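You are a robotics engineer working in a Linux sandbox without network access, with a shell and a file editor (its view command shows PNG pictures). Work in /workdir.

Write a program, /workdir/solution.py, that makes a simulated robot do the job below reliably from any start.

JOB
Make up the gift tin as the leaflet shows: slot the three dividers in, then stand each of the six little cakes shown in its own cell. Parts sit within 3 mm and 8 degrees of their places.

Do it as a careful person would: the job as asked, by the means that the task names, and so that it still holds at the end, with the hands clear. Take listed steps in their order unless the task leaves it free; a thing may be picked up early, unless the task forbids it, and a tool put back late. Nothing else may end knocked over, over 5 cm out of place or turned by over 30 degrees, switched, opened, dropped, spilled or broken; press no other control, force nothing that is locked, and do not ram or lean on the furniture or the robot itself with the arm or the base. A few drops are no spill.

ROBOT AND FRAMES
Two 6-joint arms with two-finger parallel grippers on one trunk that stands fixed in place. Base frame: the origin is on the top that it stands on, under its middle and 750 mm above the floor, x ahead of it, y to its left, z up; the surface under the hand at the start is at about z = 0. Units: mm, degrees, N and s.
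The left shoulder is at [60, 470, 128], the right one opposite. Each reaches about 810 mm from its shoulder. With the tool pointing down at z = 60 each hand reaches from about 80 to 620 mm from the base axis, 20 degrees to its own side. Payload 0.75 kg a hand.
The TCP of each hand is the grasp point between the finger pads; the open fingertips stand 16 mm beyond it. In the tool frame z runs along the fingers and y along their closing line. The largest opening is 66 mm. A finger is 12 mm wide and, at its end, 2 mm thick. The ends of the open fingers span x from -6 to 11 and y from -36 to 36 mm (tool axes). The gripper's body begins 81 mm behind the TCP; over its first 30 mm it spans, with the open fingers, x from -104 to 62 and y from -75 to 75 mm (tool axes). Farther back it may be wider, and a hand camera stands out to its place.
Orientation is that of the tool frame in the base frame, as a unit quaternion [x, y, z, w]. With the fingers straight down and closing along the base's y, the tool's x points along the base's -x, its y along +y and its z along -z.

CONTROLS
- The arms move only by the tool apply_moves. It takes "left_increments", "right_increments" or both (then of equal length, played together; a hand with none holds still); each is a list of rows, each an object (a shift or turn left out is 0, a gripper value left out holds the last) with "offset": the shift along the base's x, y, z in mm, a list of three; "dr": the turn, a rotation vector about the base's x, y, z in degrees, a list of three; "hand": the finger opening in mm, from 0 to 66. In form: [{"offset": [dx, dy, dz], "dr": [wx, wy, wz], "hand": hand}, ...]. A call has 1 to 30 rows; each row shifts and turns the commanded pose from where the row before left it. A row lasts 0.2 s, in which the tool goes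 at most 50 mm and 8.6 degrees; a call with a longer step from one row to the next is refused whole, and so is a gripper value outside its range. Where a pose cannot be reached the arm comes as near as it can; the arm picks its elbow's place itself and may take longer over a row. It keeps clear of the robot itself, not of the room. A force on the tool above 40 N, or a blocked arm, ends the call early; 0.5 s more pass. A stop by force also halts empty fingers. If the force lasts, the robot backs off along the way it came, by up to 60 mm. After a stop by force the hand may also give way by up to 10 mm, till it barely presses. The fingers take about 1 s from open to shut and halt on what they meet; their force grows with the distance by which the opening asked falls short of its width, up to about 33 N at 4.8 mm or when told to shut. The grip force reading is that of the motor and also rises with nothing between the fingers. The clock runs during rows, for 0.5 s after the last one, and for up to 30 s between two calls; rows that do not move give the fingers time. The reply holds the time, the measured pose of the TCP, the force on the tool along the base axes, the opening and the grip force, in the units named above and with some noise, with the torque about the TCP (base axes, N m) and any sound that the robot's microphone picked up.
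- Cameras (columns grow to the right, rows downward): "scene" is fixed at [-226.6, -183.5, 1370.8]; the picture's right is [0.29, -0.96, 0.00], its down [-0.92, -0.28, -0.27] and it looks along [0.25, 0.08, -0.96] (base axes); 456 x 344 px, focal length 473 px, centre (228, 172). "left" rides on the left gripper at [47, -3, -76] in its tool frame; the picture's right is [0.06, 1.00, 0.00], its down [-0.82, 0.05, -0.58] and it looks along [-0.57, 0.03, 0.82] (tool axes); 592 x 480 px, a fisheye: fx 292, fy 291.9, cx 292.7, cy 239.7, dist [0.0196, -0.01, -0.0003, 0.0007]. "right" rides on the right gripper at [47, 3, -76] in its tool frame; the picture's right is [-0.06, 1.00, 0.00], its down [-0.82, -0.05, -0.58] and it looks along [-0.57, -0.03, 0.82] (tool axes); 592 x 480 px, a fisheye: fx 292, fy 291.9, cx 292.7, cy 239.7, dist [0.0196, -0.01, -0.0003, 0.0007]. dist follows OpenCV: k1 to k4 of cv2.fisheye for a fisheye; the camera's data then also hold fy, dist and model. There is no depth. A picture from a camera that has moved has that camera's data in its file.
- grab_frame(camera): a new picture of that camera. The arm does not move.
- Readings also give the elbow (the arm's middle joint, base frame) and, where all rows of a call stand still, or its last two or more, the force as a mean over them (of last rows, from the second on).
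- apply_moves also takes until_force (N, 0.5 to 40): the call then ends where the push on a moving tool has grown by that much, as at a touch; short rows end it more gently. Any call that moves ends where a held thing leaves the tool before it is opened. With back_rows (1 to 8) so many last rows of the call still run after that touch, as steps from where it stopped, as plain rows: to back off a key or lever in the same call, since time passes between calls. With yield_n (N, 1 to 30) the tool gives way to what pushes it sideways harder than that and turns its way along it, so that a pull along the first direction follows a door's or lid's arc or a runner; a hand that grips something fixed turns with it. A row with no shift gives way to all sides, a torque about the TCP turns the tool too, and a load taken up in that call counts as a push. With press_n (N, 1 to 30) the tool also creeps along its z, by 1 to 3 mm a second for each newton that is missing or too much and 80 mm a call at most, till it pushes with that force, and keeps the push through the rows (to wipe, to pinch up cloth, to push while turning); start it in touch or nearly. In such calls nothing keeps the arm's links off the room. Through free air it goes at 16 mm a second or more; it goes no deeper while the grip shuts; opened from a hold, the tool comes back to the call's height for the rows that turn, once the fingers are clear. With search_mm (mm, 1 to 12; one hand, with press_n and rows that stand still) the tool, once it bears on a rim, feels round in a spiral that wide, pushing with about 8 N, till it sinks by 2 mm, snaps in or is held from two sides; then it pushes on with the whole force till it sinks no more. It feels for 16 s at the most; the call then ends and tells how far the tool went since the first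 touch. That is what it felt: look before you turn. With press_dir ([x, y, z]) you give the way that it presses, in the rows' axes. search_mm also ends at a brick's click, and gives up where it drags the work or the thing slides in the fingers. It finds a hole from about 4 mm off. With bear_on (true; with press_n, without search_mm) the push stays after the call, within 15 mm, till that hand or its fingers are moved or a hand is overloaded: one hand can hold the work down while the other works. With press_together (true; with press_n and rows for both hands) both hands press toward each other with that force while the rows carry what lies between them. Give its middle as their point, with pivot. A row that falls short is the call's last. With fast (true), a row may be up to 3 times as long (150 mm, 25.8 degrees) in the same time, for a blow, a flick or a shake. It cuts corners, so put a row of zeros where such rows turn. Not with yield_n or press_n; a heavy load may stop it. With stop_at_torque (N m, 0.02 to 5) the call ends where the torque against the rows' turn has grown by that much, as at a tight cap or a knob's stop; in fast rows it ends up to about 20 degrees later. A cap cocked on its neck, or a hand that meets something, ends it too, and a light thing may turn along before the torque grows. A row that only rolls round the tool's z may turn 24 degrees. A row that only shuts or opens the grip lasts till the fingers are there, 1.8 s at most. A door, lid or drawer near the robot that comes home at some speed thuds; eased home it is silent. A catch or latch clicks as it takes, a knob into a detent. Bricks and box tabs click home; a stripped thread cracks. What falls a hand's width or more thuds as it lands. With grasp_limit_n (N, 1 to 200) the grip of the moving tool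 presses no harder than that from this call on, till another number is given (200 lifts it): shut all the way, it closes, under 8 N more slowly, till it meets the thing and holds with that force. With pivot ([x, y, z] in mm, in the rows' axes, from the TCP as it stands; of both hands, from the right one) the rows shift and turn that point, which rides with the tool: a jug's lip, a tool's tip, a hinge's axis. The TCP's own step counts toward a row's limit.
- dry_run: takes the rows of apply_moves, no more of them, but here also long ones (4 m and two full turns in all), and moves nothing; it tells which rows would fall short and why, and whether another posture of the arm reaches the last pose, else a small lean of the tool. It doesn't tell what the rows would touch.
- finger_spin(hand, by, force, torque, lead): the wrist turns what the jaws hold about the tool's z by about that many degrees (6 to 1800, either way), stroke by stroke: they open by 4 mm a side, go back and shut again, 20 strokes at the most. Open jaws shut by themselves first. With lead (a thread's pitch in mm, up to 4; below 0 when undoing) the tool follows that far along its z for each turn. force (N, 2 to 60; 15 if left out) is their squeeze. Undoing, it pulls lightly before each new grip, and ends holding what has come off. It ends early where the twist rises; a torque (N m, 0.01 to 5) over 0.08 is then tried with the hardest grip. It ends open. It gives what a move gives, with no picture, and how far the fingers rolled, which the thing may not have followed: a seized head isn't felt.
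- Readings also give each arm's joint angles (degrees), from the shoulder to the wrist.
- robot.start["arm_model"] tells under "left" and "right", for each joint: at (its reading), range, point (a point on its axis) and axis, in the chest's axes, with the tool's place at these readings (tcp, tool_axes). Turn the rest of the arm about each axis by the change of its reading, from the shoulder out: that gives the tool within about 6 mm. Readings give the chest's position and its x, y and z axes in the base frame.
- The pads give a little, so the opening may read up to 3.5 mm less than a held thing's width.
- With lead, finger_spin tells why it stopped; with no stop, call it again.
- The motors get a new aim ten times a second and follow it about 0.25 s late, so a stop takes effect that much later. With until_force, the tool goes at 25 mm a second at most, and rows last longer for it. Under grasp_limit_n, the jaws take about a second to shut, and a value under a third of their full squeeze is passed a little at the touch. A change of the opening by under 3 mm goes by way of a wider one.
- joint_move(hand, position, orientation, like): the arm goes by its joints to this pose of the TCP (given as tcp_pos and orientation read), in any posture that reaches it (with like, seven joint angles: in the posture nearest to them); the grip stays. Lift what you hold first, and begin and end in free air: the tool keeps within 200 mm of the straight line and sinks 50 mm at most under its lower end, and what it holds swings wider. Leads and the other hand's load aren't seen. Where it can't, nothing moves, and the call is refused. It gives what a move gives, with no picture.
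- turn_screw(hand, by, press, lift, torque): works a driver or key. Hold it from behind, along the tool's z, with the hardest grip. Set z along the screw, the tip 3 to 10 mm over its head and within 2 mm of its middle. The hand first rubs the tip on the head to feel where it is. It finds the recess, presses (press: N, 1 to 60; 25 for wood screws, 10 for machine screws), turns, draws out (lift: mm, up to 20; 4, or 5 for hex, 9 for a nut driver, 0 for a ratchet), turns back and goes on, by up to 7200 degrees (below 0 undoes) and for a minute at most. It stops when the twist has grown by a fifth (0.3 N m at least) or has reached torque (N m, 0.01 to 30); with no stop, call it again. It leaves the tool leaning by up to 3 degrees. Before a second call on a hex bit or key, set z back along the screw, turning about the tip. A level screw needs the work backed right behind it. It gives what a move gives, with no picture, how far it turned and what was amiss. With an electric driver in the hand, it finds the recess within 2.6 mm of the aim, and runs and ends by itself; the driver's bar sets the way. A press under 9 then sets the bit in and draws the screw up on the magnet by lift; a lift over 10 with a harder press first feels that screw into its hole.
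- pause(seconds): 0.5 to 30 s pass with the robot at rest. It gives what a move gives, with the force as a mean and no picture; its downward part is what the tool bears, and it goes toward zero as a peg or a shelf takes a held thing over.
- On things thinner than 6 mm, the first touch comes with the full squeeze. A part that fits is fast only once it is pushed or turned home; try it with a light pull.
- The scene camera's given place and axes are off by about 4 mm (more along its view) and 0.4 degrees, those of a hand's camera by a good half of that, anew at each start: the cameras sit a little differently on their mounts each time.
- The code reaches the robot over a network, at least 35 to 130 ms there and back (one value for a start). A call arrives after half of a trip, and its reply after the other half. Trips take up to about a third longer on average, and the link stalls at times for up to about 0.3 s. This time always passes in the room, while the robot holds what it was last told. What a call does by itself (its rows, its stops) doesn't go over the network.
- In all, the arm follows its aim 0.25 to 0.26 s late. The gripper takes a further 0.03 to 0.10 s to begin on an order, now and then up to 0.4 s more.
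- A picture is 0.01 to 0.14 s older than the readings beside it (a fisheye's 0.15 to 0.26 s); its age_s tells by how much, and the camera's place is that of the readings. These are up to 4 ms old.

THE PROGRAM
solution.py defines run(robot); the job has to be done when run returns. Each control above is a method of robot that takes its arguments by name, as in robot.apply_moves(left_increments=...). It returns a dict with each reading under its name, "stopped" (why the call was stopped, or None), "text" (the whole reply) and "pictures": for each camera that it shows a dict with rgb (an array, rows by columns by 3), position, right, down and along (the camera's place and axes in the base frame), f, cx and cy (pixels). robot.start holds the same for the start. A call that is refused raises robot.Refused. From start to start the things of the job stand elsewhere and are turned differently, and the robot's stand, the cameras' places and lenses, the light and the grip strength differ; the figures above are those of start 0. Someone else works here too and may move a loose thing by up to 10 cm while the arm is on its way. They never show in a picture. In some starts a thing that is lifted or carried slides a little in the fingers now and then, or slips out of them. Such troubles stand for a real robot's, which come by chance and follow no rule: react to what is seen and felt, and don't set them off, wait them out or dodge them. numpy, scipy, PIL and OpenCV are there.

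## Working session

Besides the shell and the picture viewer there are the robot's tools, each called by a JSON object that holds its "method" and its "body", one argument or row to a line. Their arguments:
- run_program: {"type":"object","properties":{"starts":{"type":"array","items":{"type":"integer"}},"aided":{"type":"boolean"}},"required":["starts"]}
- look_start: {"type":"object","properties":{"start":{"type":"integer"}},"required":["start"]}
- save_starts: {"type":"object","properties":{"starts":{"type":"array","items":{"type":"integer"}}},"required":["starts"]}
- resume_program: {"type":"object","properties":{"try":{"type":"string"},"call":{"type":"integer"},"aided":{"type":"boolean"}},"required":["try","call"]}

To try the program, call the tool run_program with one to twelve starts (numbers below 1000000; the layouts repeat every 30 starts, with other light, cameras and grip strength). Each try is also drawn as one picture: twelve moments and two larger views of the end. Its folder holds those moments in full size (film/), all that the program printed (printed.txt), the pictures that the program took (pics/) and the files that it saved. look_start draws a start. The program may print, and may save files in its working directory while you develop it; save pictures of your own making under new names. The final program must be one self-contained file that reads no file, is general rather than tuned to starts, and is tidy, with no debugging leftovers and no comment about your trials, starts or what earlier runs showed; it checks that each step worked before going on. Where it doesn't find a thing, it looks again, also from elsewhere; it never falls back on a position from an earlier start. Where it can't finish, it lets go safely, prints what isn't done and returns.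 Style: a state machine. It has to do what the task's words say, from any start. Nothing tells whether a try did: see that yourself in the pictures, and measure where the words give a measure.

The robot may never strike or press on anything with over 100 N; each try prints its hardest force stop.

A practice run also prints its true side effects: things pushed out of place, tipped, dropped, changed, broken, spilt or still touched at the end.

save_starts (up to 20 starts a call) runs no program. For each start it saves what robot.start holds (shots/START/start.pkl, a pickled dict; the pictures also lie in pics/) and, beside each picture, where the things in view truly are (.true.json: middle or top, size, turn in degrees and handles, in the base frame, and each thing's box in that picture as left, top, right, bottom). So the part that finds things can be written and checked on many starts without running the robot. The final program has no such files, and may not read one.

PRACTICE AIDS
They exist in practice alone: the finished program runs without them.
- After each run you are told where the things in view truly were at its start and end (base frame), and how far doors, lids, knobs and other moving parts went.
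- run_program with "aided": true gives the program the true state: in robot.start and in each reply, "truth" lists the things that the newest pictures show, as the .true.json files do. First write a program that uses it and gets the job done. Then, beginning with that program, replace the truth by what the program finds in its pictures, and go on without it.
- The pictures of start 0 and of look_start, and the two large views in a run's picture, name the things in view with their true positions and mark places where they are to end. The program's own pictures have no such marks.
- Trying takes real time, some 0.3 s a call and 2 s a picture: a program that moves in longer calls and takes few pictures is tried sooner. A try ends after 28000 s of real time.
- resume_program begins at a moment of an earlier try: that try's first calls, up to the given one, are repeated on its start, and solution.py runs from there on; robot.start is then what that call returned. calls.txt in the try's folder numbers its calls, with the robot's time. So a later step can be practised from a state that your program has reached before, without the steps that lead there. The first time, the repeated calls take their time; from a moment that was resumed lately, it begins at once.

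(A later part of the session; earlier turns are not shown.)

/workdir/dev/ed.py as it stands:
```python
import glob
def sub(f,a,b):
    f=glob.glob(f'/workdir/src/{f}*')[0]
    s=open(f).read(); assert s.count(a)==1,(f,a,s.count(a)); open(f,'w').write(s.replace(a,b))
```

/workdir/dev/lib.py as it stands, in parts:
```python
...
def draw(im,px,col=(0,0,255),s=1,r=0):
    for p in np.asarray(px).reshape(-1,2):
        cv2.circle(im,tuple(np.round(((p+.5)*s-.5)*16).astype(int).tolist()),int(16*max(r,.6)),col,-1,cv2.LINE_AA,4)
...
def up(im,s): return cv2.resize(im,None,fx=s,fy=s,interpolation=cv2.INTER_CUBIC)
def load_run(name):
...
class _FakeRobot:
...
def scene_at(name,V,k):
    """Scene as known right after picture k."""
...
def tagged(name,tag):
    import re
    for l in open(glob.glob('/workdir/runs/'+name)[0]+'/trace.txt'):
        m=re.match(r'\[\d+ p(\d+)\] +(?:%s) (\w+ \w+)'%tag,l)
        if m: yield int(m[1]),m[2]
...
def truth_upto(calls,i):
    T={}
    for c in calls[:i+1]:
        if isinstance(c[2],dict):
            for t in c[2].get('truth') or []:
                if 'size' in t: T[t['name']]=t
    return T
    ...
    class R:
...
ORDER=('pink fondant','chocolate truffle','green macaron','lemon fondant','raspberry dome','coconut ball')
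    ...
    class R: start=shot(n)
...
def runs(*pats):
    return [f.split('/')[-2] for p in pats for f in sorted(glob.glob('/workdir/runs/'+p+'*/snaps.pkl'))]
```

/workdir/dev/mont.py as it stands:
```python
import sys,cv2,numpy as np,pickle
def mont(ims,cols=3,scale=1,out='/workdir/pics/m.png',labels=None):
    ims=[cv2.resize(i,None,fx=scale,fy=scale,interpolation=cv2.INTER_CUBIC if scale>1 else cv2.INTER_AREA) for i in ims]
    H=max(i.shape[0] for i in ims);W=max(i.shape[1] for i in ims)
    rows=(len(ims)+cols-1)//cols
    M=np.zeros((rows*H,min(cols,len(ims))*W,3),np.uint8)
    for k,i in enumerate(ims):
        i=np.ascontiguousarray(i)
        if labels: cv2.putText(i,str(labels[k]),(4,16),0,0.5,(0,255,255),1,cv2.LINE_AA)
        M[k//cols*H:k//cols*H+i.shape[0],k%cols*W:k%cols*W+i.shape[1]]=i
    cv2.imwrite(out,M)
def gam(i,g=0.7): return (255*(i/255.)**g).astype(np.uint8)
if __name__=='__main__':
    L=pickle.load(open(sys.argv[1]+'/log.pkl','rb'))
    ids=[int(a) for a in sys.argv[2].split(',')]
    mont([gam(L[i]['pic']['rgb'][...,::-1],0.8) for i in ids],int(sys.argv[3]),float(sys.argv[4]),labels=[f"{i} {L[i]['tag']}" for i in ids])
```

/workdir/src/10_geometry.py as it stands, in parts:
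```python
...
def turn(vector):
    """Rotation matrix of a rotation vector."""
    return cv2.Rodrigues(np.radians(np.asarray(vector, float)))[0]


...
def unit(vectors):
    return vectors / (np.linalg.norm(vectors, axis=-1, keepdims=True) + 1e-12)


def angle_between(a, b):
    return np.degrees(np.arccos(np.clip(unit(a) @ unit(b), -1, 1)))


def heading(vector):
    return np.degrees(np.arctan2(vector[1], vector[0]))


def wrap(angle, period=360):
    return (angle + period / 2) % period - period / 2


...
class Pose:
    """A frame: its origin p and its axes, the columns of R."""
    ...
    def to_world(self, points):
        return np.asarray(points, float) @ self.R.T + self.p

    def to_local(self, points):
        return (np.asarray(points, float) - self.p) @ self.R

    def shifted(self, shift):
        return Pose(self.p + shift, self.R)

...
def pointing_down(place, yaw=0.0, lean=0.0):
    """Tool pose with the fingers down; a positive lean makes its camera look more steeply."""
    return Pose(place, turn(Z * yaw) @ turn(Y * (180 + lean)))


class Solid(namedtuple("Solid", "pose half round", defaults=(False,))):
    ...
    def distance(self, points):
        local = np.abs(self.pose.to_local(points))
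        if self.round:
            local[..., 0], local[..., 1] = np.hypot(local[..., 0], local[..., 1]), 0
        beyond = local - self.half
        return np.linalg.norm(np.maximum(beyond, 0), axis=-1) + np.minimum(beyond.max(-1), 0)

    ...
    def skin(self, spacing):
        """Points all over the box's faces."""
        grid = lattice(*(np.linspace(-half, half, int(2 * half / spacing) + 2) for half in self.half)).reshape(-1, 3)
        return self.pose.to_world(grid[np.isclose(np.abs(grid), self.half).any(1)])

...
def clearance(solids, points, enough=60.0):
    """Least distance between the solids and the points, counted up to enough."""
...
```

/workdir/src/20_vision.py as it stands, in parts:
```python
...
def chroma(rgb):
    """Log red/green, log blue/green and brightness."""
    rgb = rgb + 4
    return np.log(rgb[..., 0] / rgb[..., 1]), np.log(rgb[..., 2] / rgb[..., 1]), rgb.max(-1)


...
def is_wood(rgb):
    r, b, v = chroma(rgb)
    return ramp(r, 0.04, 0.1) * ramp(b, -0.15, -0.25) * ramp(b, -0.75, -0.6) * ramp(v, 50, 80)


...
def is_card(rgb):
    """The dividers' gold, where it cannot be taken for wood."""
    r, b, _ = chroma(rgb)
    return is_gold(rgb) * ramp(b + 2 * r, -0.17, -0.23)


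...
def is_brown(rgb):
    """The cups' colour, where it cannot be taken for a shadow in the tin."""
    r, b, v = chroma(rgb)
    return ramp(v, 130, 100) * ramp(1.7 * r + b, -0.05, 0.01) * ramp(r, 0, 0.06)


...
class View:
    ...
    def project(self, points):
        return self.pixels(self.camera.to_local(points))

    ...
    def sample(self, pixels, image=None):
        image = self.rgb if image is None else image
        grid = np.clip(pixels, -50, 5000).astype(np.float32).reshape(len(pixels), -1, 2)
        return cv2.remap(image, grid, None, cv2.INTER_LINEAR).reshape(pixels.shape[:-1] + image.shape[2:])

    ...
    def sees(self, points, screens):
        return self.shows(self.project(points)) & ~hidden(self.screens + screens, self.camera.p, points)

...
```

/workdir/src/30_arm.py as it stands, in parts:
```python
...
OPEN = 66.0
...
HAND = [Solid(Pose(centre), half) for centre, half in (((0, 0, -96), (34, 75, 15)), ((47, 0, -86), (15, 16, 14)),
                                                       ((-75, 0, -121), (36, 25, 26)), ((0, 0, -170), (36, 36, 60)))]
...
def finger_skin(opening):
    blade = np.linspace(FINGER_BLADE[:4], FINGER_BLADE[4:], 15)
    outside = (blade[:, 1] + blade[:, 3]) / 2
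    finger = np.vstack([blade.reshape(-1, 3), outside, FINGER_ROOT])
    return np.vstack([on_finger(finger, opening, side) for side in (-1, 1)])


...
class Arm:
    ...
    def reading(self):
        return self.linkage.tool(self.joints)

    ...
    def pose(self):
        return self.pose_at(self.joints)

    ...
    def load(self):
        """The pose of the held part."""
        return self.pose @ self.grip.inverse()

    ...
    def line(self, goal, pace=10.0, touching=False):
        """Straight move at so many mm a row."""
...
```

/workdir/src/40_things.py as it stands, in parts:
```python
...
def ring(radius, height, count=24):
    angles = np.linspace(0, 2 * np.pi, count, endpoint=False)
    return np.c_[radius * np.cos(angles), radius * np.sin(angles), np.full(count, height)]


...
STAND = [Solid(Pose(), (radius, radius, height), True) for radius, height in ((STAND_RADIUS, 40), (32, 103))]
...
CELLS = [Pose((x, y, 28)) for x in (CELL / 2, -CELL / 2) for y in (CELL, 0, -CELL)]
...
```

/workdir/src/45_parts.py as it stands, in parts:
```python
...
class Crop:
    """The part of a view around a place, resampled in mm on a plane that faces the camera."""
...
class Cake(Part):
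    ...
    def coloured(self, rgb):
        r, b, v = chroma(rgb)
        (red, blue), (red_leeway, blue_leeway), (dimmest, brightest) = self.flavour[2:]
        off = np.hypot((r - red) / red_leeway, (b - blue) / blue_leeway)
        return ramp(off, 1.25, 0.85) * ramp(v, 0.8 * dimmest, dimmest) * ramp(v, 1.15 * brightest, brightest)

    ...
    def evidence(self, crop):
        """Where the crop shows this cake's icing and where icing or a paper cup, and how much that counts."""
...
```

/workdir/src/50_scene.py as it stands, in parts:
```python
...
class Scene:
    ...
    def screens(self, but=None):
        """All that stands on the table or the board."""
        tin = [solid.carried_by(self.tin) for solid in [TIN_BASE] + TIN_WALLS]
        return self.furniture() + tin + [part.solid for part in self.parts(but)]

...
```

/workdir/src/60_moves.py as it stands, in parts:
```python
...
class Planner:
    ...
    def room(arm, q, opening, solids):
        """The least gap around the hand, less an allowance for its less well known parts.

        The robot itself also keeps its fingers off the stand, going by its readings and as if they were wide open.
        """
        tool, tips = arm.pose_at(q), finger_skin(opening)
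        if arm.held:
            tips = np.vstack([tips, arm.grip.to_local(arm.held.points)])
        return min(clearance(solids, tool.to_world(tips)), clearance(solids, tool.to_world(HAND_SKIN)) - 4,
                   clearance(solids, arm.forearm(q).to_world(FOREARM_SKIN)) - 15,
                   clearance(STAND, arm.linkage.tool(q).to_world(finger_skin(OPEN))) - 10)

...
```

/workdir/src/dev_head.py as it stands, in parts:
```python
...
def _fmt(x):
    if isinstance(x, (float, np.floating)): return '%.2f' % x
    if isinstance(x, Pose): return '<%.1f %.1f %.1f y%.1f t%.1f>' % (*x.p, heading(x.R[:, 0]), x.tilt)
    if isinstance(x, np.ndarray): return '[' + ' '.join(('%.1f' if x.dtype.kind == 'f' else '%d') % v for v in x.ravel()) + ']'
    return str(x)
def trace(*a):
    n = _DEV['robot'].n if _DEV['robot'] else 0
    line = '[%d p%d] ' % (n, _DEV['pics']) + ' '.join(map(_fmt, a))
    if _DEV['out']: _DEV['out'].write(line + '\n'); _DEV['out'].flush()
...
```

{"method": "run_program", "body": {
  "starts": [14],
  "aided": true
}}

```text
start 14: the program ran to its end; ended at 76 s after 618 calls; force stops 0; side effects: none; picture: runs/034_start14/film.png
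truly, at the start (base frame, mm): long divider middle [190.0, 170.0, 21.0], turned -180.0 degrees; short divider middle [190.0, 220.0, 21.0], turned -180.0 degrees; short divider middle [190.0, 270.0, 21.0], turned -180.0 degrees; pink fondant cake middle [25.0, -68.0, 16.0], turned -131.0 degrees; chocolate truffle middle [65.0, -195.0, 25.0], turned 177.0 degrees; green macaron middle [286.0, -32.0, 23.0], turned -105.0 degrees; lemon fondant cake middle [262.0, -272.0, 24.0], turned 90.0 degrees; raspberry dome middle [199.0, -188.0, 24.0], turned 128.0 degrees; coconut ball middle [190.0, -272.0, 25.0], turned 99.0 degrees; gift tin leaflet middle [467.0, 67.0, 133.0], turned -91.0 degrees; gift tin middle [190.0, 5.0, 22.0], turned -90.0 degrees; blue pastry board middle [190.0, 5.0, 9.0], turned -90.0 degrees; apricot dome middle [262.0, -140.0, 24.0], turned 72.0 degrees; purple macaron middle [118.0, -140.0, 23.0], turned 90.0 degrees
truly, at the end (base frame, mm): long divider middle [190.0, 170.0, 21.0], turned -180.0 degrees; short divider middle [190.0, 220.0, 21.0], turned -180.0 degrees; short divider middle [190.0, 270.0, 21.0], turned -180.0 degrees; pink fondant cake middle [25.0, -68.0, 16.0], turned -131.0 degrees; chocolate truffle middle [65.0, -195.0, 25.0], turned 177.0 degrees; green macaron middle [286.0, -32.0, 23.0], turned -105.0 degrees; lemon fondant cake middle [262.0, -272.0, 24.0], turned 90.0 degrees; raspberry dome middle [199.0, -188.0, 24.0], turned 128.0 degrees; coconut ball middle [190.0, -272.0, 25.0], turned 99.0 degrees; apricot dome middle [262.0, -140.0, 24.0], turned 72.0 degrees; purple macaron middle [118.0, -140.0, 23.0], turned 90.0 degrees; gift tin leaflet middle [467.0, 67.0, 133.0], turned -91.0 degrees
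```

```bash
cd /workdir/dev && cat > v.py <<'E'
exec(open("/workdir/dev/lib.py").read())
D=np.array(pickle.load(open('/workdir/runs/034_start14/dry5.pkl','rb')))
A={int(d[1]):d for d in D if d[0]==66};B={int(d[1]):d for d in D if d[0]==30}
print(len(A),len(B),np.percentile([B[k][-1]-A[k][-1] for k in A if k in B],[0,10,50,90,100]))
F=[]
for k,(o,n,a,z,yaw,lean,r) in A.items():
    t=pointing_down(turn(Z*a)[:,0]*r+Z*z,yaw,lean)
    pts=t.to_world(finger_skin(OPEN));d=np.array([s.distance(pts) for s in STAND]);i,j=np.unravel_index(d.argmin(),d.shape)
    f=[a,z,wrap(yaw-a),lean,r,d.min(),i,*finger_skin(OPEN)[j],pts[j][2]]+[clearance(STAND,t.to_world(s.skin(9))) for s in HAND]
    F.append(f)
    if k<8: print(np.round(f).astype(int),B[k][-1])
F=np.array(F);m=np.minimum(F[:,5],F[:,-4:].min(1))
print(np.percentile(m,[0,10,50,90,100]))
print(np.round(F[np.argsort(-m)[:14]]).astype(int))
E
python v.py
```

```text
143 143 [-18.   -14.55  -0.25   0.     8.5 ]
[-74  22 176 -18  82  30   0  -6  34   4  21  43  60 -13  60] 82.0
[-74  28 176 -18  81  29   0  -5  34   8  22  43  60 -14  60] 81.0
[-74  34 176 -18  81  29   0  -5  34   8  28  45  60 -13  60] 81.0
[-74  41 176 -18  78  26   0  -2  33  16  26  46  60 -15  59] 78.0
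[-74  48 176 -18  76  24   0  -2  33  16  33  49  60 -15  58] 76.0
[-74  55 176 -18  76  24   0  -2  33  16  40  49  60 -12  58] 76.0
[-74  62 176 -18  72  22   0  -2  33  16  47  46  60 -12  55] 72.0
[-74  75 176 -18  66  20   2  -2 -33  16  60  41  60  -8  50] 66.0
[-21.66 -16.2   -6.16   2.12   7.4 ]
[[-113   65 -178  -48   48    7    2   -2  -33   16   55   56   60    8   60]
 [ -19   61 -124  -29   84    7    0    3  -35   16   45   45   60   45   60]
 [ -52   65   12   27   53    7    2    8   33   16   54   47   20   60   60]
 [-100   63  107  -40   86    6    0    8   35   16   46   12   60   40   43]
 [ -91   62  115  -40   86    6    0    8   35   16   45   24   60   44   54]
 [ -80   58  136  -20   78    4    0   -2   35   16   44   20   60   27   38]
 [ -70   24  107   -8  104    4    0  -14   49  -17   43    4   60   47   47]
 [ -68   38  131  -11   86    4    0   -8   42   -1   40   12   60   30   34]
 [-108   27   75   13  102    4    0   14   48  -13   43    3   50   60   39]
 [ -23   37  100    3   98    3    1  -23   62  -42   78    4   60   51   50]
 [ -20   34   80   27   96    3    1   28   62  -40   82   14   50   60   58]
 [ -68   29 -103   -6  102    3    2   -1  -55  -30   58    2   60   48   44]
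 [ -87   55  -93  -52   91    2    2   17  -53  -25   58   32   60   57   60]
 [ -54   24   87  -36  102    2    0    0   51  -21   41    3   60   52   51]]
```

```bash
cd /workdir/dev && cat > v.py <<'E'
exec(open("/workdir/dev/lib.py").read())
import re
D=np.array(pickle.load(open('/workdir/runs/034_start14/dry5.pkl','rb')))
F=[]
for o,n,a,z,yaw,lean,r in D[D[:,0]==30]:
    t=pointing_down(turn(Z*a)[:,0]*r+Z*z,yaw,lean);S=finger_skin(30)
    pts=t.to_world(S);d=np.array([s.distance(pts) for s in STAND]);i,j=np.unravel_index(d.argmin(),d.shape)
    F.append([a,z,wrap(yaw-a),lean,r,d.min(),i,*S[j],pts[j][2]]+[clearance(STAND,t.to_world(s.skin(9))) for s in HAND])
F=np.array(F);m=np.minimum(F[:,5],F[:,-4:].min(1))
print(np.percentile(m,[0,10,50,90,100]))
print(np.round(F[np.argsort(-m)[:12]]).astype(int))
# real refusals
for name in ('024_start14','024_start3','027_start14','033_start14'):
    try: calls,_=pickle.load(open(f'/workdir/runs/{name}/calls.pkl','rb'))
    except Exception: continue
    n=0
    for i,c in enumerate(calls):
        if c[0]=='apply_moves' and "robot's body" in c[2]['text'] and n<3:
            n+=1;r=c[2];t=Pose(r['right_tcp_pos'],Rotation.from_quat(r['right_orientation']).as_matrix());k=int(re.search(r'row (\d+)',r['text'])[1])
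            print(name,i,k,_fmt(t),r['right_gripper_width'],np.round(c[1]['right_increments'][k-1]['offset'],1),[round(clearance(STAND,t.to_world(finger_skin(o)))) for o in (0,r['right_gripper_width'],66)],[round(clearance(STAND,t.to_world(s.skin(9)))) for s in HAND])
E
python v.py
```

```text
[-21.87 -16.43  -7.81   1.2    6.56]
[[ -19   61 -124  -29   70    7    0    3  -17   16   45   38   60   33   60]
 [-100   63  107  -40   70    6    0    8   17   16   46    6   60   23   28]
 [ -91   62  115  -40   70    5    0    8   17   16   45   16   60   28   39]
 [ -80   58  136  -20   68    4    0   -2   17   16   44   14   60   20   29]
 [ -68   38  131  -11   76    4    0   -8   24   -1   40    6   60   22   24]
 [ -25   63  113  -28   68    3    2   11   24   -1   58   13   60   41   47]
 [ -87   55  -93  -52   74    3    2   17  -37  -30   60   30   52   43   60]
 [ -20   34   80   27   79    3    1   28   44  -40   82    3   33   60   43]
 [ -77   41  117  -37   74    2    0   -5   21    8   38   24   60   34   48]
 [-129   48 -154  -43   70    2    0   -2  -17   16   37   60   60   17   60]
 [ -54   24   87  -36   94   10    2  -18   37  -30   59    2   55   44   45]
 [ -64   42   16   27   68    1    0    8   17   16   31   49   28   60   60]]
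024_start14 155 1 <32.9 -67.6 27.2 y130.7 t153.2> 33.4 [-0.4  2.8 13.7] [11, 8, 10] [48, 24, 60, 60]
024_start14 169 24 <82.1 -263.8 56.3 y-143.5 t128.2> 48.1 [  1.4  -2.  -14.7] [60, 60, 60] [60, 60, 60, 60]
024_start14 170 1 <82.3 -263.9 55.9 y-143.4 t128.1> 48.1 [  8.5  -0.4 -10.7] [60, 60, 60] [60, 60, 60, 60]
024_start3 359 6 <34.7 -77.9 36.2 y173.4 t153.0> 39.0 [-2.   0.1 -5. ] [22, 6, -3] [29, 40, 60, 60]
024_start3 360 2 <32.0 -80.7 29.7 y173.3 t153.0> 39.0 [-1.6 -0.6 -3.7] [22, 6, -4] [21, 36, 60, 57]
024_start3 361 4 <29.8 -82.7 27.4 y173.4 t153.0> 39.0 [ 2.1  1.  -3.3] [23, 6, -5] [18, 37, 60, 55]
033_start14 159 1 <19.1 -68.3 27.9 y101.0 t162.0> 30.4 [-0.8  3.  13.4] [8, 9, 15] [34, 13, 60, 51]
033_start14 162 1 <19.1 -67.8 28.3 y101.0 t162.0> 30.0 [-0.3  3.8 14.3] [8, 9, 14] [33, 12, 60, 51]
033_start14 165 1 <19.1 -67.6 28.5 y101.0 t161.9> 30.0 [-0.3  3.6 14.1] [8, 9, 14] [33, 12, 60, 51]
```

```bash
cd /workdir/dev && cat > e.py <<'E'
from ed import sub
sub('60','''        The robot itself also keeps its fingers off the stand, going by its readings and as if they were wide open.
''','''        The robot itself also keeps its fingers off the stand, going by its readings.
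''')
sub('60','finger_skin(OPEN))) - 10)','finger_skin(opening))) - 10)')
sub('70','''to shut
''','''to shut
            if clearance(STAND, arm.reading.to_world(finger_skin(arm.opening))) < 12:  # the robot allows no other way
                arm.line(arm.pose.shifted(6 * (unit(arm.pose.p * (1, 1, 0)) + Z)), touching=True)
''')
E
python e.py; cat t_set.py v_set.py | head -60; cat > v.py <<'E'
exec(open("/workdir/dev/lib.py").read())
ims=[];name='033_start1'
calls,V=load_run(name)
for k in (61,62,66,78,67,65):
    sc=scene_at(name,V,k);p=sc.by['chocolate truffle'];c=Crop(V[k],np.array([170,-64,30.]),sc.screens(p))
    (i,w),(w0,w1)=p.evidence(c)
    g=lambda a:np.dstack([a*200]*3)
    r,b,v=chroma(c.rgb);m=is_brown(c.rgb)>0.7
    print(k,np.percentile(r[m],[10,50,90]),np.percentile(b[m],[10,50,90]),np.percentile(v[m],[10,50,90])) if m.any() else 0
    ims.append(up(np.vstack([gam(c.rgb[...,::-1].clip(0,255),.8),g(i),g(w),g(w0)]).astype(np.uint8),3))
mont(ims,6)
E
python v.py
```

```text
"""python t_set.py OUT filter  : run Cake.find on the regression set"""
import os;os.environ['OMP_NUM_THREADS']=os.environ['OPENBLAS_NUM_THREADS']='1'
exec(open('/workdir/dev/lib.py').read())
import io,multiprocessing as mp
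S=pickle.load(open('/workdir/dev/set.pkl','rb'))
for i,s in enumerate(S): s['i']=i
S=[s for s in S if not(s['run']=='032_start24' and s['ks'][0]>82)]
@functools.lru_cache(2)
def L(run): return load_run(run)
def setup(s):
    calls,V=L(s['run'])
    for k in s['ks']: sc=scene_at(s['run'],V,k)
    return sc,sc.by[s['name']],[V[k] for k in s['ks']]
def one(s):
    sc,c,views=setup(s);_DEV['out']=io.StringIO();rng=np.random.default_rng(s['i']);t=time.process_time()
    q,p=c.find(views,Pose(s['p']+rng.normal(0,1.5,3)),sc.screens(c),sc.solids(c))
    return dict(s,q=q,P=p.p,R=p.R,log=_DEV['out'].getvalue().split('\n')[-2].split(c.name)[1],t=time.process_time()-t)
def show(r):
    p=Pose(r['P'],r['R']);print(r['i'],r['run'],r['name'][:5],r['ks'],'IN' if r['intin'] else '  ','t%d'%r['tilt'],'-> t%.0f q%.2f'%(p.tilt,r['q']),_fmt(p.p-r['p']),r['log'])
if __name__=='__main__':
    sel=[s for s in S if eval(sys.argv[2],dict(s))]
    with mp.Pool(2) as pool: out=pool.map(one,sel,chunksize=4)
    pickle.dump(out,open('/tmp/%s.pkl'%sys.argv[1],'wb'))
    for r in out:
        p=Pose(r['P'],r['R'])
        if len(sys.argv)>3 or abs(p.tilt-r['tilt'])>(12 if r['tilt']>3 else 4) or math.dist(p.p,r['p'])>3 or r['q']<1.12: show(r)
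    for key in itertools.product((0,1),(0,1)):
        g=[r for r in out if (r['intin'],r['tilt']>3)==key]
        if g: print('in tin %d tipped %d:'%key,len(g),'err',np.percentile([math.dist(r['P'],r['p']) for r in g],(50,90,100)),'q',np.percentile([r['q'] for r in g],(0,10,50)),'t %.1f'%np.mean([r['t'] for r in g]))
import sys;_n=__name__;__name__='x';exec(open('/workdir/dev/t_set.py').read())
cols=[]
for s in S:
    if str(s['i']) not in sys.argv[1:]: continue
    sc,c,views=setup(s);crops=[Crop(v,s['p'],sc.screens(c)) for v in views]
    if s['tilt']>50: q,p=max((c.fit(crops,Pose(s['p'],turn(Z*y)@turn(Y*95)),sc.solids(c),True) for y in range(0,360,90)),key=first)
    else: q,p=c.find(views,Pose(s['p']),sc.screens(c),sc.solids(c))
    print(s['i'],q,p.tilt,p.p-s['p'])
    for v,cr in zip(views,crops):
        (ic,wh),(w0,w1)=c.evidence(cr);d=c.draw(cr,p,1.5)
        rs=lambda a:cv2.resize(np.clip(a,0,255).astype(np.uint8),(150,150),interpolation=cv2.INTER_CUBIC)
        im=rs(gam(np.clip(cr.rgb[...,::-1],0,255),.6))
        for layer,col in zip(d,((0,0,255),(0,255,0))):
            cv2.drawContours(im,cv2.findContours((rs(layer*255)>127).astype(np.uint8),cv2.RETR_LIST,cv2.CHAIN_APPROX_NONE)[0],-1,col,1)
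        cv2.putText(im,str(s['i']),(2,12),0,.4,(255,255,255))
        cols.append(np.vstack([rs(gam(np.clip(cr.rgb[...,::-1],0,255),.6)),im,rs(np.dstack([120*(1-w0),255*ic,255*d[0]])),rs(np.dstack([120*(1-w1),255*wh,255*d[1]]))]))
cv2.imwrite('/workdir/pics/m.png',np.hstack(cols))
61 [0.16 0.19 0.24] [-0.2  -0.16 -0.13] [37.2  65.39 74.62]
62 [0.07 0.09 0.18] [-0.16 -0.07 -0.05] [39.46 82.81 85.47]
66 [0.12 0.19 0.26] [-0.25 -0.16 -0.11] [33.22 57.96 70.41]
78 [0.16 0.22 0.29] [-0.29 -0.18 -0.14] [29.97 56.47 69.51]
67 [0.11 0.14 0.19] [-0.25 -0.09 -0.07] [38.62 75.8  77.95]
65 [0.11 0.18 0.23] [-0.23 -0.15 -0.11] [31.23 52.63 74.25]
```

View /workdir/pics/m.png

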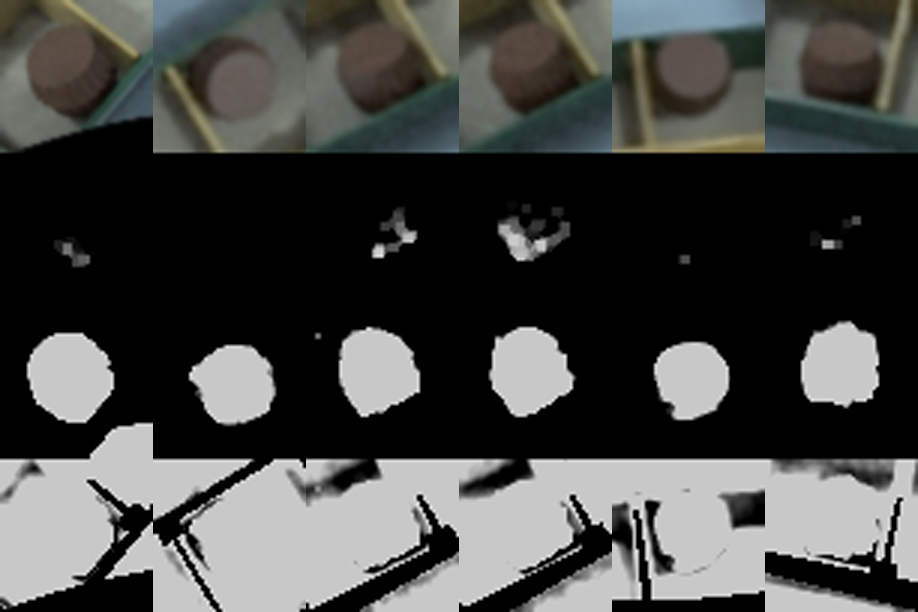

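```bash
cd /workdir/dev && grep -B32 -m1 "lined up" ../runs/033_start22/trace.txt | grep "ALIGN\|look\|track\|TRUE" | cut -c1-190; echo; grep -B14 -A12 -m1 "come down" ../runs/033_start26/trace.txt | grep -v "  divider\|HELD" | cut -c1-190; python - <<'E'
import pickle,numpy as np
calls,_=pickle.load(open('/workdir/runs/033_start26/calls.pkl','rb'))
for i in range(80,98):
    c=calls[i]
    if c[0]=='apply_moves' and 'left_increments' in c[1]:
        r=c[2];print(i,len(c[1]['left_increments']),np.round(np.sum([x.get('offset',[0,0,0]) for x in c[1]['left_increments']],0),1),r['left_tcp_pos'],r['left_gripper_width'],r['left_joint angles'])
E
```

```text
[42 p16]  track long divider <242.1 -100.4 76.4 y-89.7 t0.6> [0.2 -1.5 1.8 0.1 -0.3 0.0] 1.78
[49 p17]    TRUE long divider [240 -93 57] 90 2
[50 p18] look lr [0.0 -0.0 0.0 0.0 0.2 -0.1 -0.0 0.0 0.0 -0.1 0.1 0.3 -0.0 0.0 0.0] [30 89 82 141] [30 115 88 252]
[50 p18]  track long divider <243.3 -100.1 58.4 y-89.8 t2.2> [0.2 -1.6 1.0 -0.0 -0.8 -0.0] 1.95
[50 p18] ALIGN 2.17 [2.0 -0.4 0.5 0.6 -0.1 -0.1]
[53 p19]    TRUE long divider [239 -91 57] 90 3
[54 p20] look lr [-0.0 -0.0 0.0 -0.1 0.2 -1.1 0.0 0.0 0.0 0.0 0.1 0.0 -0.0 0.0 0.0] [30 89 81 139] [30 117 87 255]
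[54 p20]  track long divider <242.8 -95.2 58.5 y-89.8 t2.6> [-0.0 2.5 0.9 0.1 -0.3 0.0] 1.89
[54 p20] ALIGN 3.02 [-2.9 -0.8 0.4 0.1 0.3 -0.1]
[58 p21]    TRUE long divider [240 -94 58] 90 2
[59 p22] look lr [-0.0 0.0 0.0 0.1 -0.1 0.5 -0.1 0.0 0.0 -0.0 0.0 0.0 -0.0 0.0 0.0] [31 89 80 147] [31 117 86 253]
[59 p22]  track long divider <243.7 -100.2 59.5 y-89.7 t2.2> [0.1 -1.9 -0.6 0.0 -0.1 -0.0] 1.92
[59 p22] ALIGN 2.53 [2.1 0.1 1.6 0.1 -0.1 -0.1]
[65 p23]    TRUE long divider [239 -92 58] 90 3
[66 p24] look lr [-0.0 0.0 0.0 0.1 -0.0 0.5 -0.1 0.0 0.0 -0.1 0.1 0.0 -0.0 -0.0 0.0] [31 89 82 140] [31 119 88 255]
[66 p24]  track long divider <242.8 -96.1 60.0 y-89.8 t2.2> [-0.0 1.7 0.1 -0.0 0.0 0.0] 1.88
[66 p24] ALIGN 2.64 [-2.0 -0.7 1.9 0.1 -0.1 -0.1]
[70 p25]    TRUE long divider [239 -94 57] 90 3
[71 p26] look lr [-0.0 0.0 -0.0 0.4 -0.1 0.2 -0.1 -0.0 0.0 -0.0 0.0 0.1 -0.0 -0.0 0.0] [31 90 79 140] [31 117 85 252]
[71 p26]  track long divider <243.6 -100.2 59.0 y-89.6 t2.2> [0.1 -1.3 0.3 0.2 -0.1 -0.0] 1.87
[71 p26] ALIGN 2.33 [2.2 0.1 1.1 0.0 -0.1 0.0]

[75 p26] PLAN left <368.4 170.9 36.5 y-179.9 t160.0> 28 <308.7 -74.4 42.0 y0.2 t160.0> <339.1 -74.3 25.0 y0.2 t0.0>
[75 p26] STATE PICK short divider
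[79 p27] look l [0.0 0.2 0.0 -0.1 -0.4 0.5 -0.1 0.0 -0.0] [26 49] [26 51]
[79 p27]  track short divider <338.8 170.4 19.5 y-179.8 t0.6> [0.8 -0.3 0.0 -0.1 -0.0 -0.1] 2.22
[81 p27] GRIP 1.40 27.00 [-0.4 0.3 -0.5 0.1 0.1 -0.0]
[81 p27] STATE CARRY short divider
[84 p27] STATE SLOT_IN short divider
[84 p27]  aim right [339.1 -74.1 58.0] 5.81 <342.1 -231.4 180.9 y-90.0 t145.0> True
[86 p28]    TRUE short divider [342 -76 66] 0 1
[87 p29] look lr [-0.0 0.2 0.1 0.7 -0.1 0.2 0.1 -0.1 -0.1 1.3 -0.7 2.3 0.1 -0.2 0.1] [17 158 94 173] [17 191 97 217]
[87 p29]  track short divider <340.6 -75.6 67.8 y-0.2 t0.6> [0.4 -0.1 2.8 -0.1 -0.2 0.1] 2.06
[88 p29] TROUBLE the left hand does not come down
[88 p29] STATE RECOVER short divider
[89 p29] STATE CARRY short divider
[91 p29] STATE SLOT_IN short divider
[91 p29]  aim right [339.1 -73.9 58.0] 5.37 <342.1 -231.2 180.9 y-90.0 t145.0> True
[93 p30]    TRUE short divider [340 -73 66] 0 0
[94 p31] look lr [-0.1 0.1 -0.0 0.2 -0.1 0.1 -0.0 -0.0 -0.0 -0.1 0.1 -0.0 -0.0 -0.0 0.0] [18 160 91 174] [18 194 98 223]
[94 p31]  track short divider <338.8 -72.4 67.8 y0.1 t0.4> [0.1 -0.0 0.1 -0.1 -0.1 -0.0] 2.07
[98 p32]    TRUE short divider [339 -74 55] 0 3
[99 p33]    TRUE short divider [339 -74 54] 0 3
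[99 p33] look lr [-0.1 -0.1 -0.0 0.0 0.2 1.2 0.1 -0.0 0.0 -0.0 -0.0 -0.0 -0.0 -0.0 0.0] [17 123 88 181] [17 154 97 225]
80 9 [ -8.7  -0.3 -30.7] [371.5, 169.3, 34.3] 28.1 [38.7, 32.0, 0.0, 83.1, 11.7, 80.0, 35.6]
81 2 [0 0 0] [371.5, 169.4, 34.3] 1.4 [38.7, 32.0, 0.0, 83.1, 11.7, 80.0, 35.6]
82 9 [-0.7  0.5 43.7] [371.7, 169.6, 77.5] 1.4 [38.7, 28.9, 0.0, 79.7, 11.5, 86.5, 36.9]
83 30 [ -62.9 -214.8   26.8] [310.3, -43.1, 105.3] 1.4 [70.4, 46.3, 0.0, 43.4, -18.6, 87.7, -93.6]
84 5 [  0.3 -32.9  -9.9] [309.0, -78.8, 82.5] 1.4 [72.2, 53.0, 0.0, 35.5, -20.5, 84.7, -106.7]
88 5 [-1.5  1.6 -7. ] [308.6, -76.3, 83.8] 1.4 [70.9, 53.5, 0.0, 33.5, -16.5, 86.7, -107.5]
89 3 [0 0 0] [309.3, -76.7, 81.8] 1.4 [70.9, 53.5, 0.0, 34.0, -16.7, 86.2, -107.5]
90 4 [1.  0.  2.5] [309.7, -76.0, 81.0] 1.4 [70.9, 53.7, 0.0, 33.7, -16.9, 86.4, -107.7]
91 4 [-1.2 -0.5  1.3] [307.5, -75.3, 83.3] 1.4 [72.1, 52.2, 0.0, 36.9, -19.9, 84.7, -106.5]
95 5 [-0.4 -0.8 -8. ] [307.7, -77.6, 77.3] 1.4 [71.0, 53.6, 0.0, 34.6, -16.4, 85.5, -107.9]
96 4 [-0.2  0.5 -1. ] [308.1, -76.9, 71.3] 1.4 [71.0, 54.3, 0.0, 34.3, -16.6, 85.7, -107.4]
97 4 [-0.5 -0.   1.6] [307.6, -77.0, 73.8] 1.4 [71.1, 53.9, 0.0, 34.6, -16.5, 85.6, -107.6]
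```

```bash
cd /workdir/dev && for n in 3 22 24 25 26 27 28 29; do echo -n "$n: "; grep " FINAL " ../runs/033_start$n/trace.txt | awk '{printf "%s ",$NF}'; echo -n " | "; grep -A400 -m1 " FINAL coco" ../runs/033_start$n/trace.txt | grep "locate .* divider\|MISFIT" | awk '{if($3=="MISFIT") printf "(%s %s) ",$4,$6; else printf "%s ",$NF}'; echo; done; grep "MISFIT green\|SEATED\|TRUE gift\|TRUE green" ../runs/033_start24/trace.txt | tail -22 | cut -c1-120
```

```text
3: 1.09 1.39 1.31 6.65 0.14 0.39 1.92 1.75 1.28  | 1.83 1.44 1.44 1.33 (long 1.48) 1.20 1.72 1.66 (short 2.02) 1.60 1.41 (short 2.33) (pink 0.59) 
22: 1.61 1.73 1.12 0.90 0.71 0.78 1.66 1.15 1.28  | 1.84 1.43 1.59 1.03 (long 1.33) 1.21 2.04 1.64 (short 1.82) 1.79 2.02 (short 1.65) 
24: 3.21 0.34 1.30 1.12 0.96 2.33 0.88 2.12 0.59  | 1.75 1.49 1.80 1.42 (long 1.30) 1.65 2.07 1.66 (short 1.25) 1.72 1.62 (short 1.09) (green 0.92) 
25: 1.13 0.97 0.90 1.62 1.73 0.43 None 0.89 0.79  | 1.74 1.60 1.66 1.25 (long 2.75) 1.69 2.02 1.82 (short 1.79) 1.36 1.50 (short 1.30) (lemon 1.76) 
26: 0.98 1.25 1.05 7.63 1.13 0.49 0.95 1.61 0.95  | 1.71 1.50 1.61 1.54 (long 1.66) 1.77 1.73 1.47 (short 1.62) 1.43 1.36 (short 1.39) (pink 1.20) 
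27: 3.20 0.35 1.64 8.53 0.93 0.67 1.13 1.06 1.07  | 1.41 1.35 1.55 1.42 (long 2.18) 1.60 1.99 1.78 (short 1.50) 1.89 1.78 (short 1.46) (pink 1.52) 
28: 1.40 1.44 0.53 1.26 1.06 0.87 0.94 0.50 0.40  | 2.07 1.79 1.72 1.15 (long 1.46) 1.64 2.12 1.65 (short 1.73) 2.01 2.01 (short 0.97) 
29: 1.21 0.70 1.11 8.83 0.52 1.62 0.81 2.33 1.19  | 1.58 1.55 1.34 1.13 (long 2.98) 1.60 1.83 1.78 (short 1.01) 1.28 1.45 (short 1.28) (pink 1.14) (raspberry 1.69) 
[240 p62] SEATED [-0.1 -0.1 -0.1 -0.0 -0.1 0.1] 0.17
[273 p69] SEATED [0.8 1.5 -0.0 0.1 -0.1 0.1] 1.66
[277 p70] SEATED [-1.4 -0.9 0.0 0.1 -0.0 0.1] 1.65
[281 p71] SEATED [0.4 -0.9 0.0 -0.1 -0.0 0.1] 1.00
[292 p74] MISFIT green macaron 74.03 <-17.6 -71.8 -4.0 y0.5 t0.0>
[297 p75]    TRUE green macaron [262 -185 23] -174 0
[308 p78] MISFIT green macaron 142.06 <-59.6 -128.9 -3.9 y0.5 t0.0>
[317 p80]    TRUE green macaron [321 -55 66] 141 1
[323 p81]    TRUE green macaron [320 -57 34] 141 1
[326 p82]    TRUE green macaron [320 -57 27] 141 1
[326 p82] SEATED [-0.4 -0.8 -0.1 -0.0 -0.0 -0.2] 0.93
[330 p83]    TRUE green macaron [320 -56 27] 141 1
[330 p83] SEATED [-0.1 0.6 -0.1 0.1 0.0 -0.1] 0.58
[335 p84]    TRUE green macaron [322 -58 27] 141 0
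[335 p84] MISFIT green macaron 1.69 <0.7 -1.5 0.0 y0.6 t0.0>
[371 p94] SEATED [-0.3 -0.4 -1.0 -0.0 -0.1 -0.0] 42.09
[401 p100] SEATED [0.8 -0.2 -0.1 -0.2 0.0 0.1] 0.78
[437 p108] SEATED [0.3 0.8 -0.0 -0.2 -0.1 -0.2] 0.88
[467 p115] SEATED [0.1 0.4 -0.1 -0.2 0.1 0.0] 0.44
[472 p116]    TRUE green macaron [324 -57 27] 141 0
[472 p116]    TRUE gift tin [292 4 22] -90 0
[494 p124] MISFIT green macaron 0.92 <0.8 -0.4 -0.1 y-0.1 t0.0>
```

```bash
cd /workdir/dev && cat > t_rel.py <<'E'
exec(open("/workdir/dev/lib.py").read())
import re
rel=[];bias=[]
for name in runs(*sys.argv[1:]):
    calls,_=pickle.load(open(f'/workdir/runs/{name}/calls.pkl','rb'));last=None;meas={}
    def T(i,n):
        t=truth_upto(calls,i);return t.get(n) or t[n+' cake']
    for l in open(f'/workdir/runs/{name}/trace.txt'):
        m=re.match(r'\[(\d+) p\d+\] (STANDS|MISFIT) (\w+ \w+) (\S+)(?: <(\S+) (\S+))?',l)
        if not m or 'divider' in m[3]: continue
        i=int(m[1])
        if m[2]=='STANDS': last=i
        else:
            meas[m[3]]=np.array([m[5],m[6]],float)
            if last:
                side=calls[last][1]['camera'];r=calls[last-1][2];R=Rotation.from_quat(r[side+'_orientation']).as_matrix()
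                d=np.subtract(T(i,m[3])['centre'],T(last,m[3])['centre']);F=turn(Z*heading(R[:,0]))
                rel.append((name,m[3][:5],last,d@F,T(last,m[3])['tilt'],[np.subtract(calls[last+k][2][side+'_tcp_pos'],r[side+'_tcp_pos'])@F for k in (1,2)]));last=None
    if len(meas)<6 or 'FINAL' not in open(f'/workdir/runs/{name}/trace.txt').read(): continue
    tin=T(len(calls),'gift tin');P=Pose((*tin['centre'][:2],0),turn(Z*(tin['yaw']+90)))
    bias.append([np.r_[(P.to_local(T(len(calls),n)['centre'])-c.p)[:2],meas[n]] for n,c in zip(ORDER,CELLS)])
for n in ORDER:
    D=np.array([r[3] for r in rel if r[1]==n[:5]]);print(n[:5],len(D),'mean',D.mean(0),'sd',D.std(0))
for r in sorted(rel,key=lambda r:-np.hypot(*r[3][:2]))[:12]: print(*r)
B=np.array(bias);print(len(B));E=B[...,:2]-B[...,2:]
print('true mean\n',np.c_[B[...,:2].mean(0),B[...,:2].std(0),E.mean(0),E.std(0)])
print(np.percentile(np.linalg.norm(B[...,:2],axis=2),[50,90,97,100]))
E
python t_rel.py 024 027 028 031 033
```

```text
pink  36 mean [-0.09 -0.19 -0.36] sd [0.52 0.79 0.71]
choco 33 mean [-0.26  0.26 -0.27] sd [0.69 0.74 0.66]
green 35 mean [ 0.03 -0.06 -0.06] sd [0.44 0.68 0.23]
lemon 34 mean [ 0.03  0.21 -0.06] sd [0.51 0.67 0.24]
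raspb 34 mean [-0.15 -0.13 -0.32] sd [1.4  0.97 0.87]
cocon 28 mean [-0.07 -0.2  -0.04] sd [0.42 0.62 0.19]
033_start22 raspb 387 [-7.79 -0.56 -4.  ] 20 [array([ 0.14,  0.14, -0.5 ]), array([-1.26,  0.73, 31.6 ])]
028_start8 raspb 414 [-0.3  -4.99 -3.  ] 16 [array([-0.07,  1.75, -0.1 ]), array([ 7.66,  1.46, 33.1 ])]
024_start20 choco 222 [-3.54  0.67 -2.  ] 10 [array([-0.08,  1.06,  0.3 ]), array([-0.15,  1.13, 31.7 ])]
028_start9 choco 207 [-1.38  2.84 -3.  ] 17 [array([-0.43, -0.28, -0.1 ]), array([-1.85, -0.69, 31.1 ])]
033_start24 green 330 [0.15 2.82 0.  ] 1 [array([0.01, 0.14, 0.  ]), array([-0.08, -0.21, 30.6 ])]
033_start22 pink  240 [-1.04 -1.98  0.  ] 0 [array([-0.2,  0. ,  0. ]), array([-8.35, -2.43, 34.7 ])]
033_start24 cocon 467 [-0.82 -2.08  0.  ] 0 [array([0.29, 0.13, 0.1 ]), array([ 0.56, -0.17, 28.4 ])]
033_start25 pink  193 [-0.99 -2.    1.  ] 0 [array([-0.3,  0.2,  0.2]), array([ 0. , -0.5, 33.2])]
028_start13 lemon 287 [1.01 1.99 0.  ] 0 [array([ 0.71,  1.  , -0.1 ]), array([ 1.21,  1.69, 34.3 ])]
031_start15 choco 228 [-0.73 -2.11  0.  ] 0 [array([-0.37, -1.76,  0.2 ]), array([-1.08, -1.47, 31.5 ])]
024_start20 lemon 334 [-0.05  2.    0.  ] 0 [array([0.09, 0.5 , 0.1 ]), array([ 0.39,  0.61, 33.8 ])]
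024_start3 raspb 306 [1.31 1.51 0.  ] 0 [array([-0.06, -0.22,  0.2 ]), array([ 9.74, -0.38, 32.2 ])]
28
true mean
 [[-0.11 -0.18  0.86  1.    0.03 -0.02  0.48  0.49]
 [-0.07  0.14  0.62  0.74 -0.11  0.29  0.48  0.38]
 [-0.07  0.39  0.82  0.8   0.44 -0.27  0.58  0.45]
 [-0.25 -0.5   0.69  1.04  0.06 -0.25  0.38  0.44]
 [-0.32 -0.11  0.6   0.79  0.46 -0.33  0.46  0.46]
 [ 0.18 -0.18  0.77  0.83  0.42 -0.3   0.51  0.44]]
[1.12 1.88 2.06 3.2 ]
```

```bash
cd /workdir/dev && grep -h -B4 "FINAL pink" ../runs/033_start{3,26,27,29}/trace.txt | grep "cake\|locate p" | cut -c1-150; grep -h -B8 "FINAL lemon" ../runs/033_start25/trace.txt | grep "cake l\|locate l" | cut -c1-150; cat > v.py <<'E'
exec(open("/workdir/dev/lib.py").read())
ims=[]
for name,n,cell in (('033_start3',0,0),('033_start26',0,0),('033_start27',0,0),('033_start29',0,0),('033_start25',3,3),('033_start28',0,0)):
    calls,V=load_run(name);k=min(k for k,_ in tagged(name,'FINAL'))
    sc=scene_at(name,V,k);p=sc.by[ORDER[n]];c=Crop(V[k],p.pose.p,sc.screens(p))
    (i,w),(w0,w1)=p.evidence(c);d=p.draw(c,p.pose,1.5)
    ims.append(up(np.vstack([gam(c.rgb[...,::-1].clip(0,255),.7),np.dstack([120*(1-w0),255*i,255*d[0]]),np.dstack([120*(1-w1).clip(0),255*w,255*d[1]])]).astype(np.uint8),3))
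mont(ims,6)
E
python v.py
```

```text
[387 p101]   cake pink fondant 1 0.946/0 0.949/18 0.696/91 0.766/83 0.731/102 0.931/58
[387 p101]  locate pink fondant <217.5 63.9 28.1 y1.0 t0.0> -> <217.2 64.2 31.4 y2.5 t17.6> 1.36
[379 p100]   cake pink fondant 1 0.947/0 0.955/19 0.692/95 0.757/83 0.718/95 0.924/55
[379 p100]  locate pink fondant <370.1 13.9 28.2 y1.9 t0.0> -> <369.7 14.0 31.6 y6.6 t19.3> 1.36
[428 p108]   cake pink fondant 1 0.953/0 0.956/23 0.714/91 0.767/83 0.789/78 0.914/59
[428 p108]  locate pink fondant <266.4 5.6 28.1 y1.4 t0.0> -> <266.1 6.5 32.0 y3.1 t22.6> 1.37
[399 p106]   cake pink fondant 1 0.954/0 0.957/24 0.708/93 0.768/82 0.791/78 0.917/57
[399 p106]  locate pink fondant <373.6 13.2 28.1 y-1.9 t0.0> -> <373.3 13.9 32.0 y2.1 t23.5> 1.37
[383 p99]   cake lemon fondant 1 0.423/0 0.382/15 0.409/97 0.291/74 0.267/80 0.391/101
[383 p99]   cake lemon fondant 1 0.414/0 0.384/16 0.370/92 0.378/73 0.330/78 0.345/101
[383 p99]  locate lemon fondant <315.4 20.1 27.9 y3.4 t0.0> -> <315.3 20.0 27.9 y4.9 t0.0> 0.60
```

View /workdir/pics/m.png

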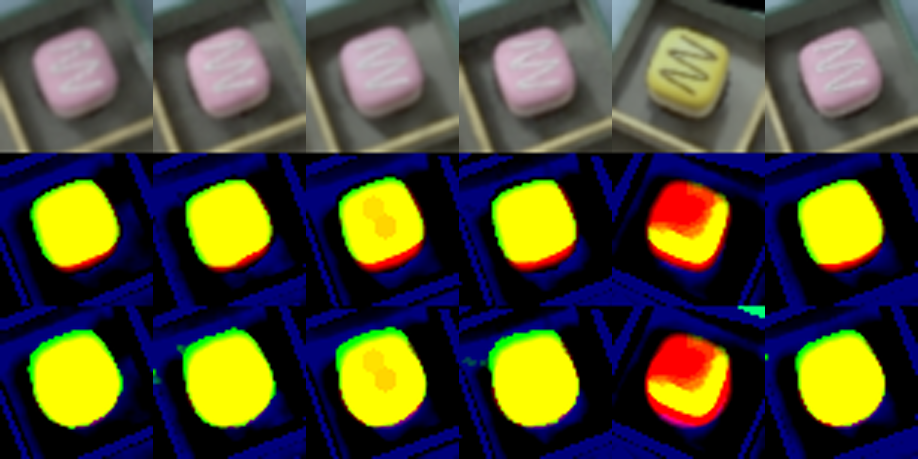

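```bash
cd /workdir/dev && cat > v.py <<'E'
exec(open("/workdir/dev/lib.py").read())
out={n:[] for n in ORDER+('gold','wood')}
for name in runs('033','031','028'):
    calls,V=load_run(name);S=pickle.load(open(f'/workdir/runs/{name}/snaps.pkl','rb'))
    for k in list(S)[8::2]:
        sc=scene_at(name,V,k);v=V[k]
        for n in ORDER:
            p=sc.by[n]
            if p.pose and p.pose.tilt<3 and sc.held!=n and math.dist(v.camera.p,p.pose.p)<300 and angle_between(v.camera.p-p.pose.p,Z)<50:
                pts=p.pose.to_world(np.vstack([ring(r,13) for r in(3,6,9)]))
                if v.sees(pts,sc.screens(p)).all():
                    c=v.sample(v.project(pts),v.smooth);out[n].append((p.coloured(c).mean(),name[-10:],k,np.median(c,0)))
        m=(is_wood(v.smooth)>.8)&(v.usable>0)&(is_card(v.smooth)<.1)
        if m.sum()>3000: c=v.smooth[m];out['wood'].append(np.percentile(c[:,1]-c[:,2],97))
        for d in sc.dividers:
            if d.pose and math.dist(v.camera.p,d.pose.p)<250:
                for z in (13,3):
                    pts=d.pose.to_world(d.landmarks*(1,1,0)+Z*z);s=v.sees(pts,sc.screens(d))
                    if s.sum()>5: c=np.median(v.sample(v.project(pts[s]),v.smooth),0);out['gold'].append((c[1]-c[2],*c))
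        del V[k]
pickle.dump(out,open('/tmp/col.pkl','wb'))
for n in ORDER:
    L=sorted(out[n],key=first);print(n,len(L),np.percentile([l[0] for l in L],[1,3,10,50]))
    for l in [l for l in L if l[0]>0.02 or n[0]=='l'][:7 if n[0]=='l' else 3]: print('   %.2f'%l[0],*l[1:3],l[3].round(),np.array(chroma(l[3])[:2]))
print('wood',np.percentile(out['wood'],[50,99,100]));G=np.array(sorted(out['gold']));print(G[-5:].round(),np.percentile(G[:,0],[50,99]))
L=np.array([l[3] for l in out['lemon fondant']]);print(np.percentile(L[:,1]-L[:,2],[1,10,50,90]),np.percentile(L[:,0],[1,10,50,90,99]))
E
python v.py
```

```text
pink fondant 187 [0.   0.5  0.6  0.71]
   0.14 28_start13 54 [ 81.  94. 108.] [-0.14  0.13]
   0.44 33_start25 102 [148. 137. 150.] [0.08 0.09]
   0.54 33_start25 104 [145. 131. 146.] [0.1 0.1]
chocolate truffle 229 [0.93 0.97 1.   1.  ]
   0.91 31_start17 92 [41. 28. 19.] [ 0.36 -0.32]
   0.93 33_start22 68 [68. 48. 39.] [ 0.32 -0.21]
   0.93 028_start1 84 [41. 28. 20.] [ 0.35 -0.27]
green macaron 204 [1. 1. 1. 1.]
   1.00 033_start1 50 [ 94. 132.  66.] [-0.33 -0.67]
   1.00 33_start14 16 [103. 143.  77.] [-0.32 -0.6 ]
   1.00 33_start14 18 [103. 143.  77.] [-0.32 -0.6 ]
lemon fondant 177 [0.18 0.31 0.79 0.99]
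   0.16 33_start25 38 [133. 135.  78.] [-0.02 -0.52]
   0.18 33_start25 42 [127. 131.  74.] [-0.03 -0.54]
   0.18 33_start25 40 [130. 134.  75.] [-0.03 -0.56]
   0.19 33_start25 58 [149. 159.  83.] [-0.06 -0.62]
   0.20 33_start25 104 [126. 129.  74.] [-0.03 -0.54]
   0.29 33_start25 78 [144. 147.  79.] [-0.02 -0.6 ]
   0.38 28_start13 74 [164. 158.  79.] [ 0.04 -0.67]
raspberry dome 196 [0.65 0.68 0.7  0.79]
   0.49 028_start8 64 [109.  45.  43.] [ 0.84 -0.03]
   0.64 33_start29 114 [130.  40.  48.] [1.11 0.16]
   0.65 33_start14 22 [106.  51.  55.] [0.7  0.07]
coconut ball 172 [0.26 0.55 0.99 1.  ]
   0.36 33_start25 106 [167. 192. 199.] [-0.14  0.04]
   0.38 33_start26 36 [124. 133. 122.] [-0.07 -0.08]
   0.52 33_start26 30 [146. 155. 141.] [-0.05 -0.09]
wood [39.87 47.29 51.87]
[[ 66. 165. 153.  87.]
 [ 66. 171. 160.  94.]
 [ 66. 168. 156.  89.]
 [ 67. 171. 157.  90.]
 [ 70. 174. 162.  92.]] [37.49 61.5 ]
[ 55.31  65.84  80.88 100.55] [ 96.28 115.33 141.89 161.35 170.87]
```

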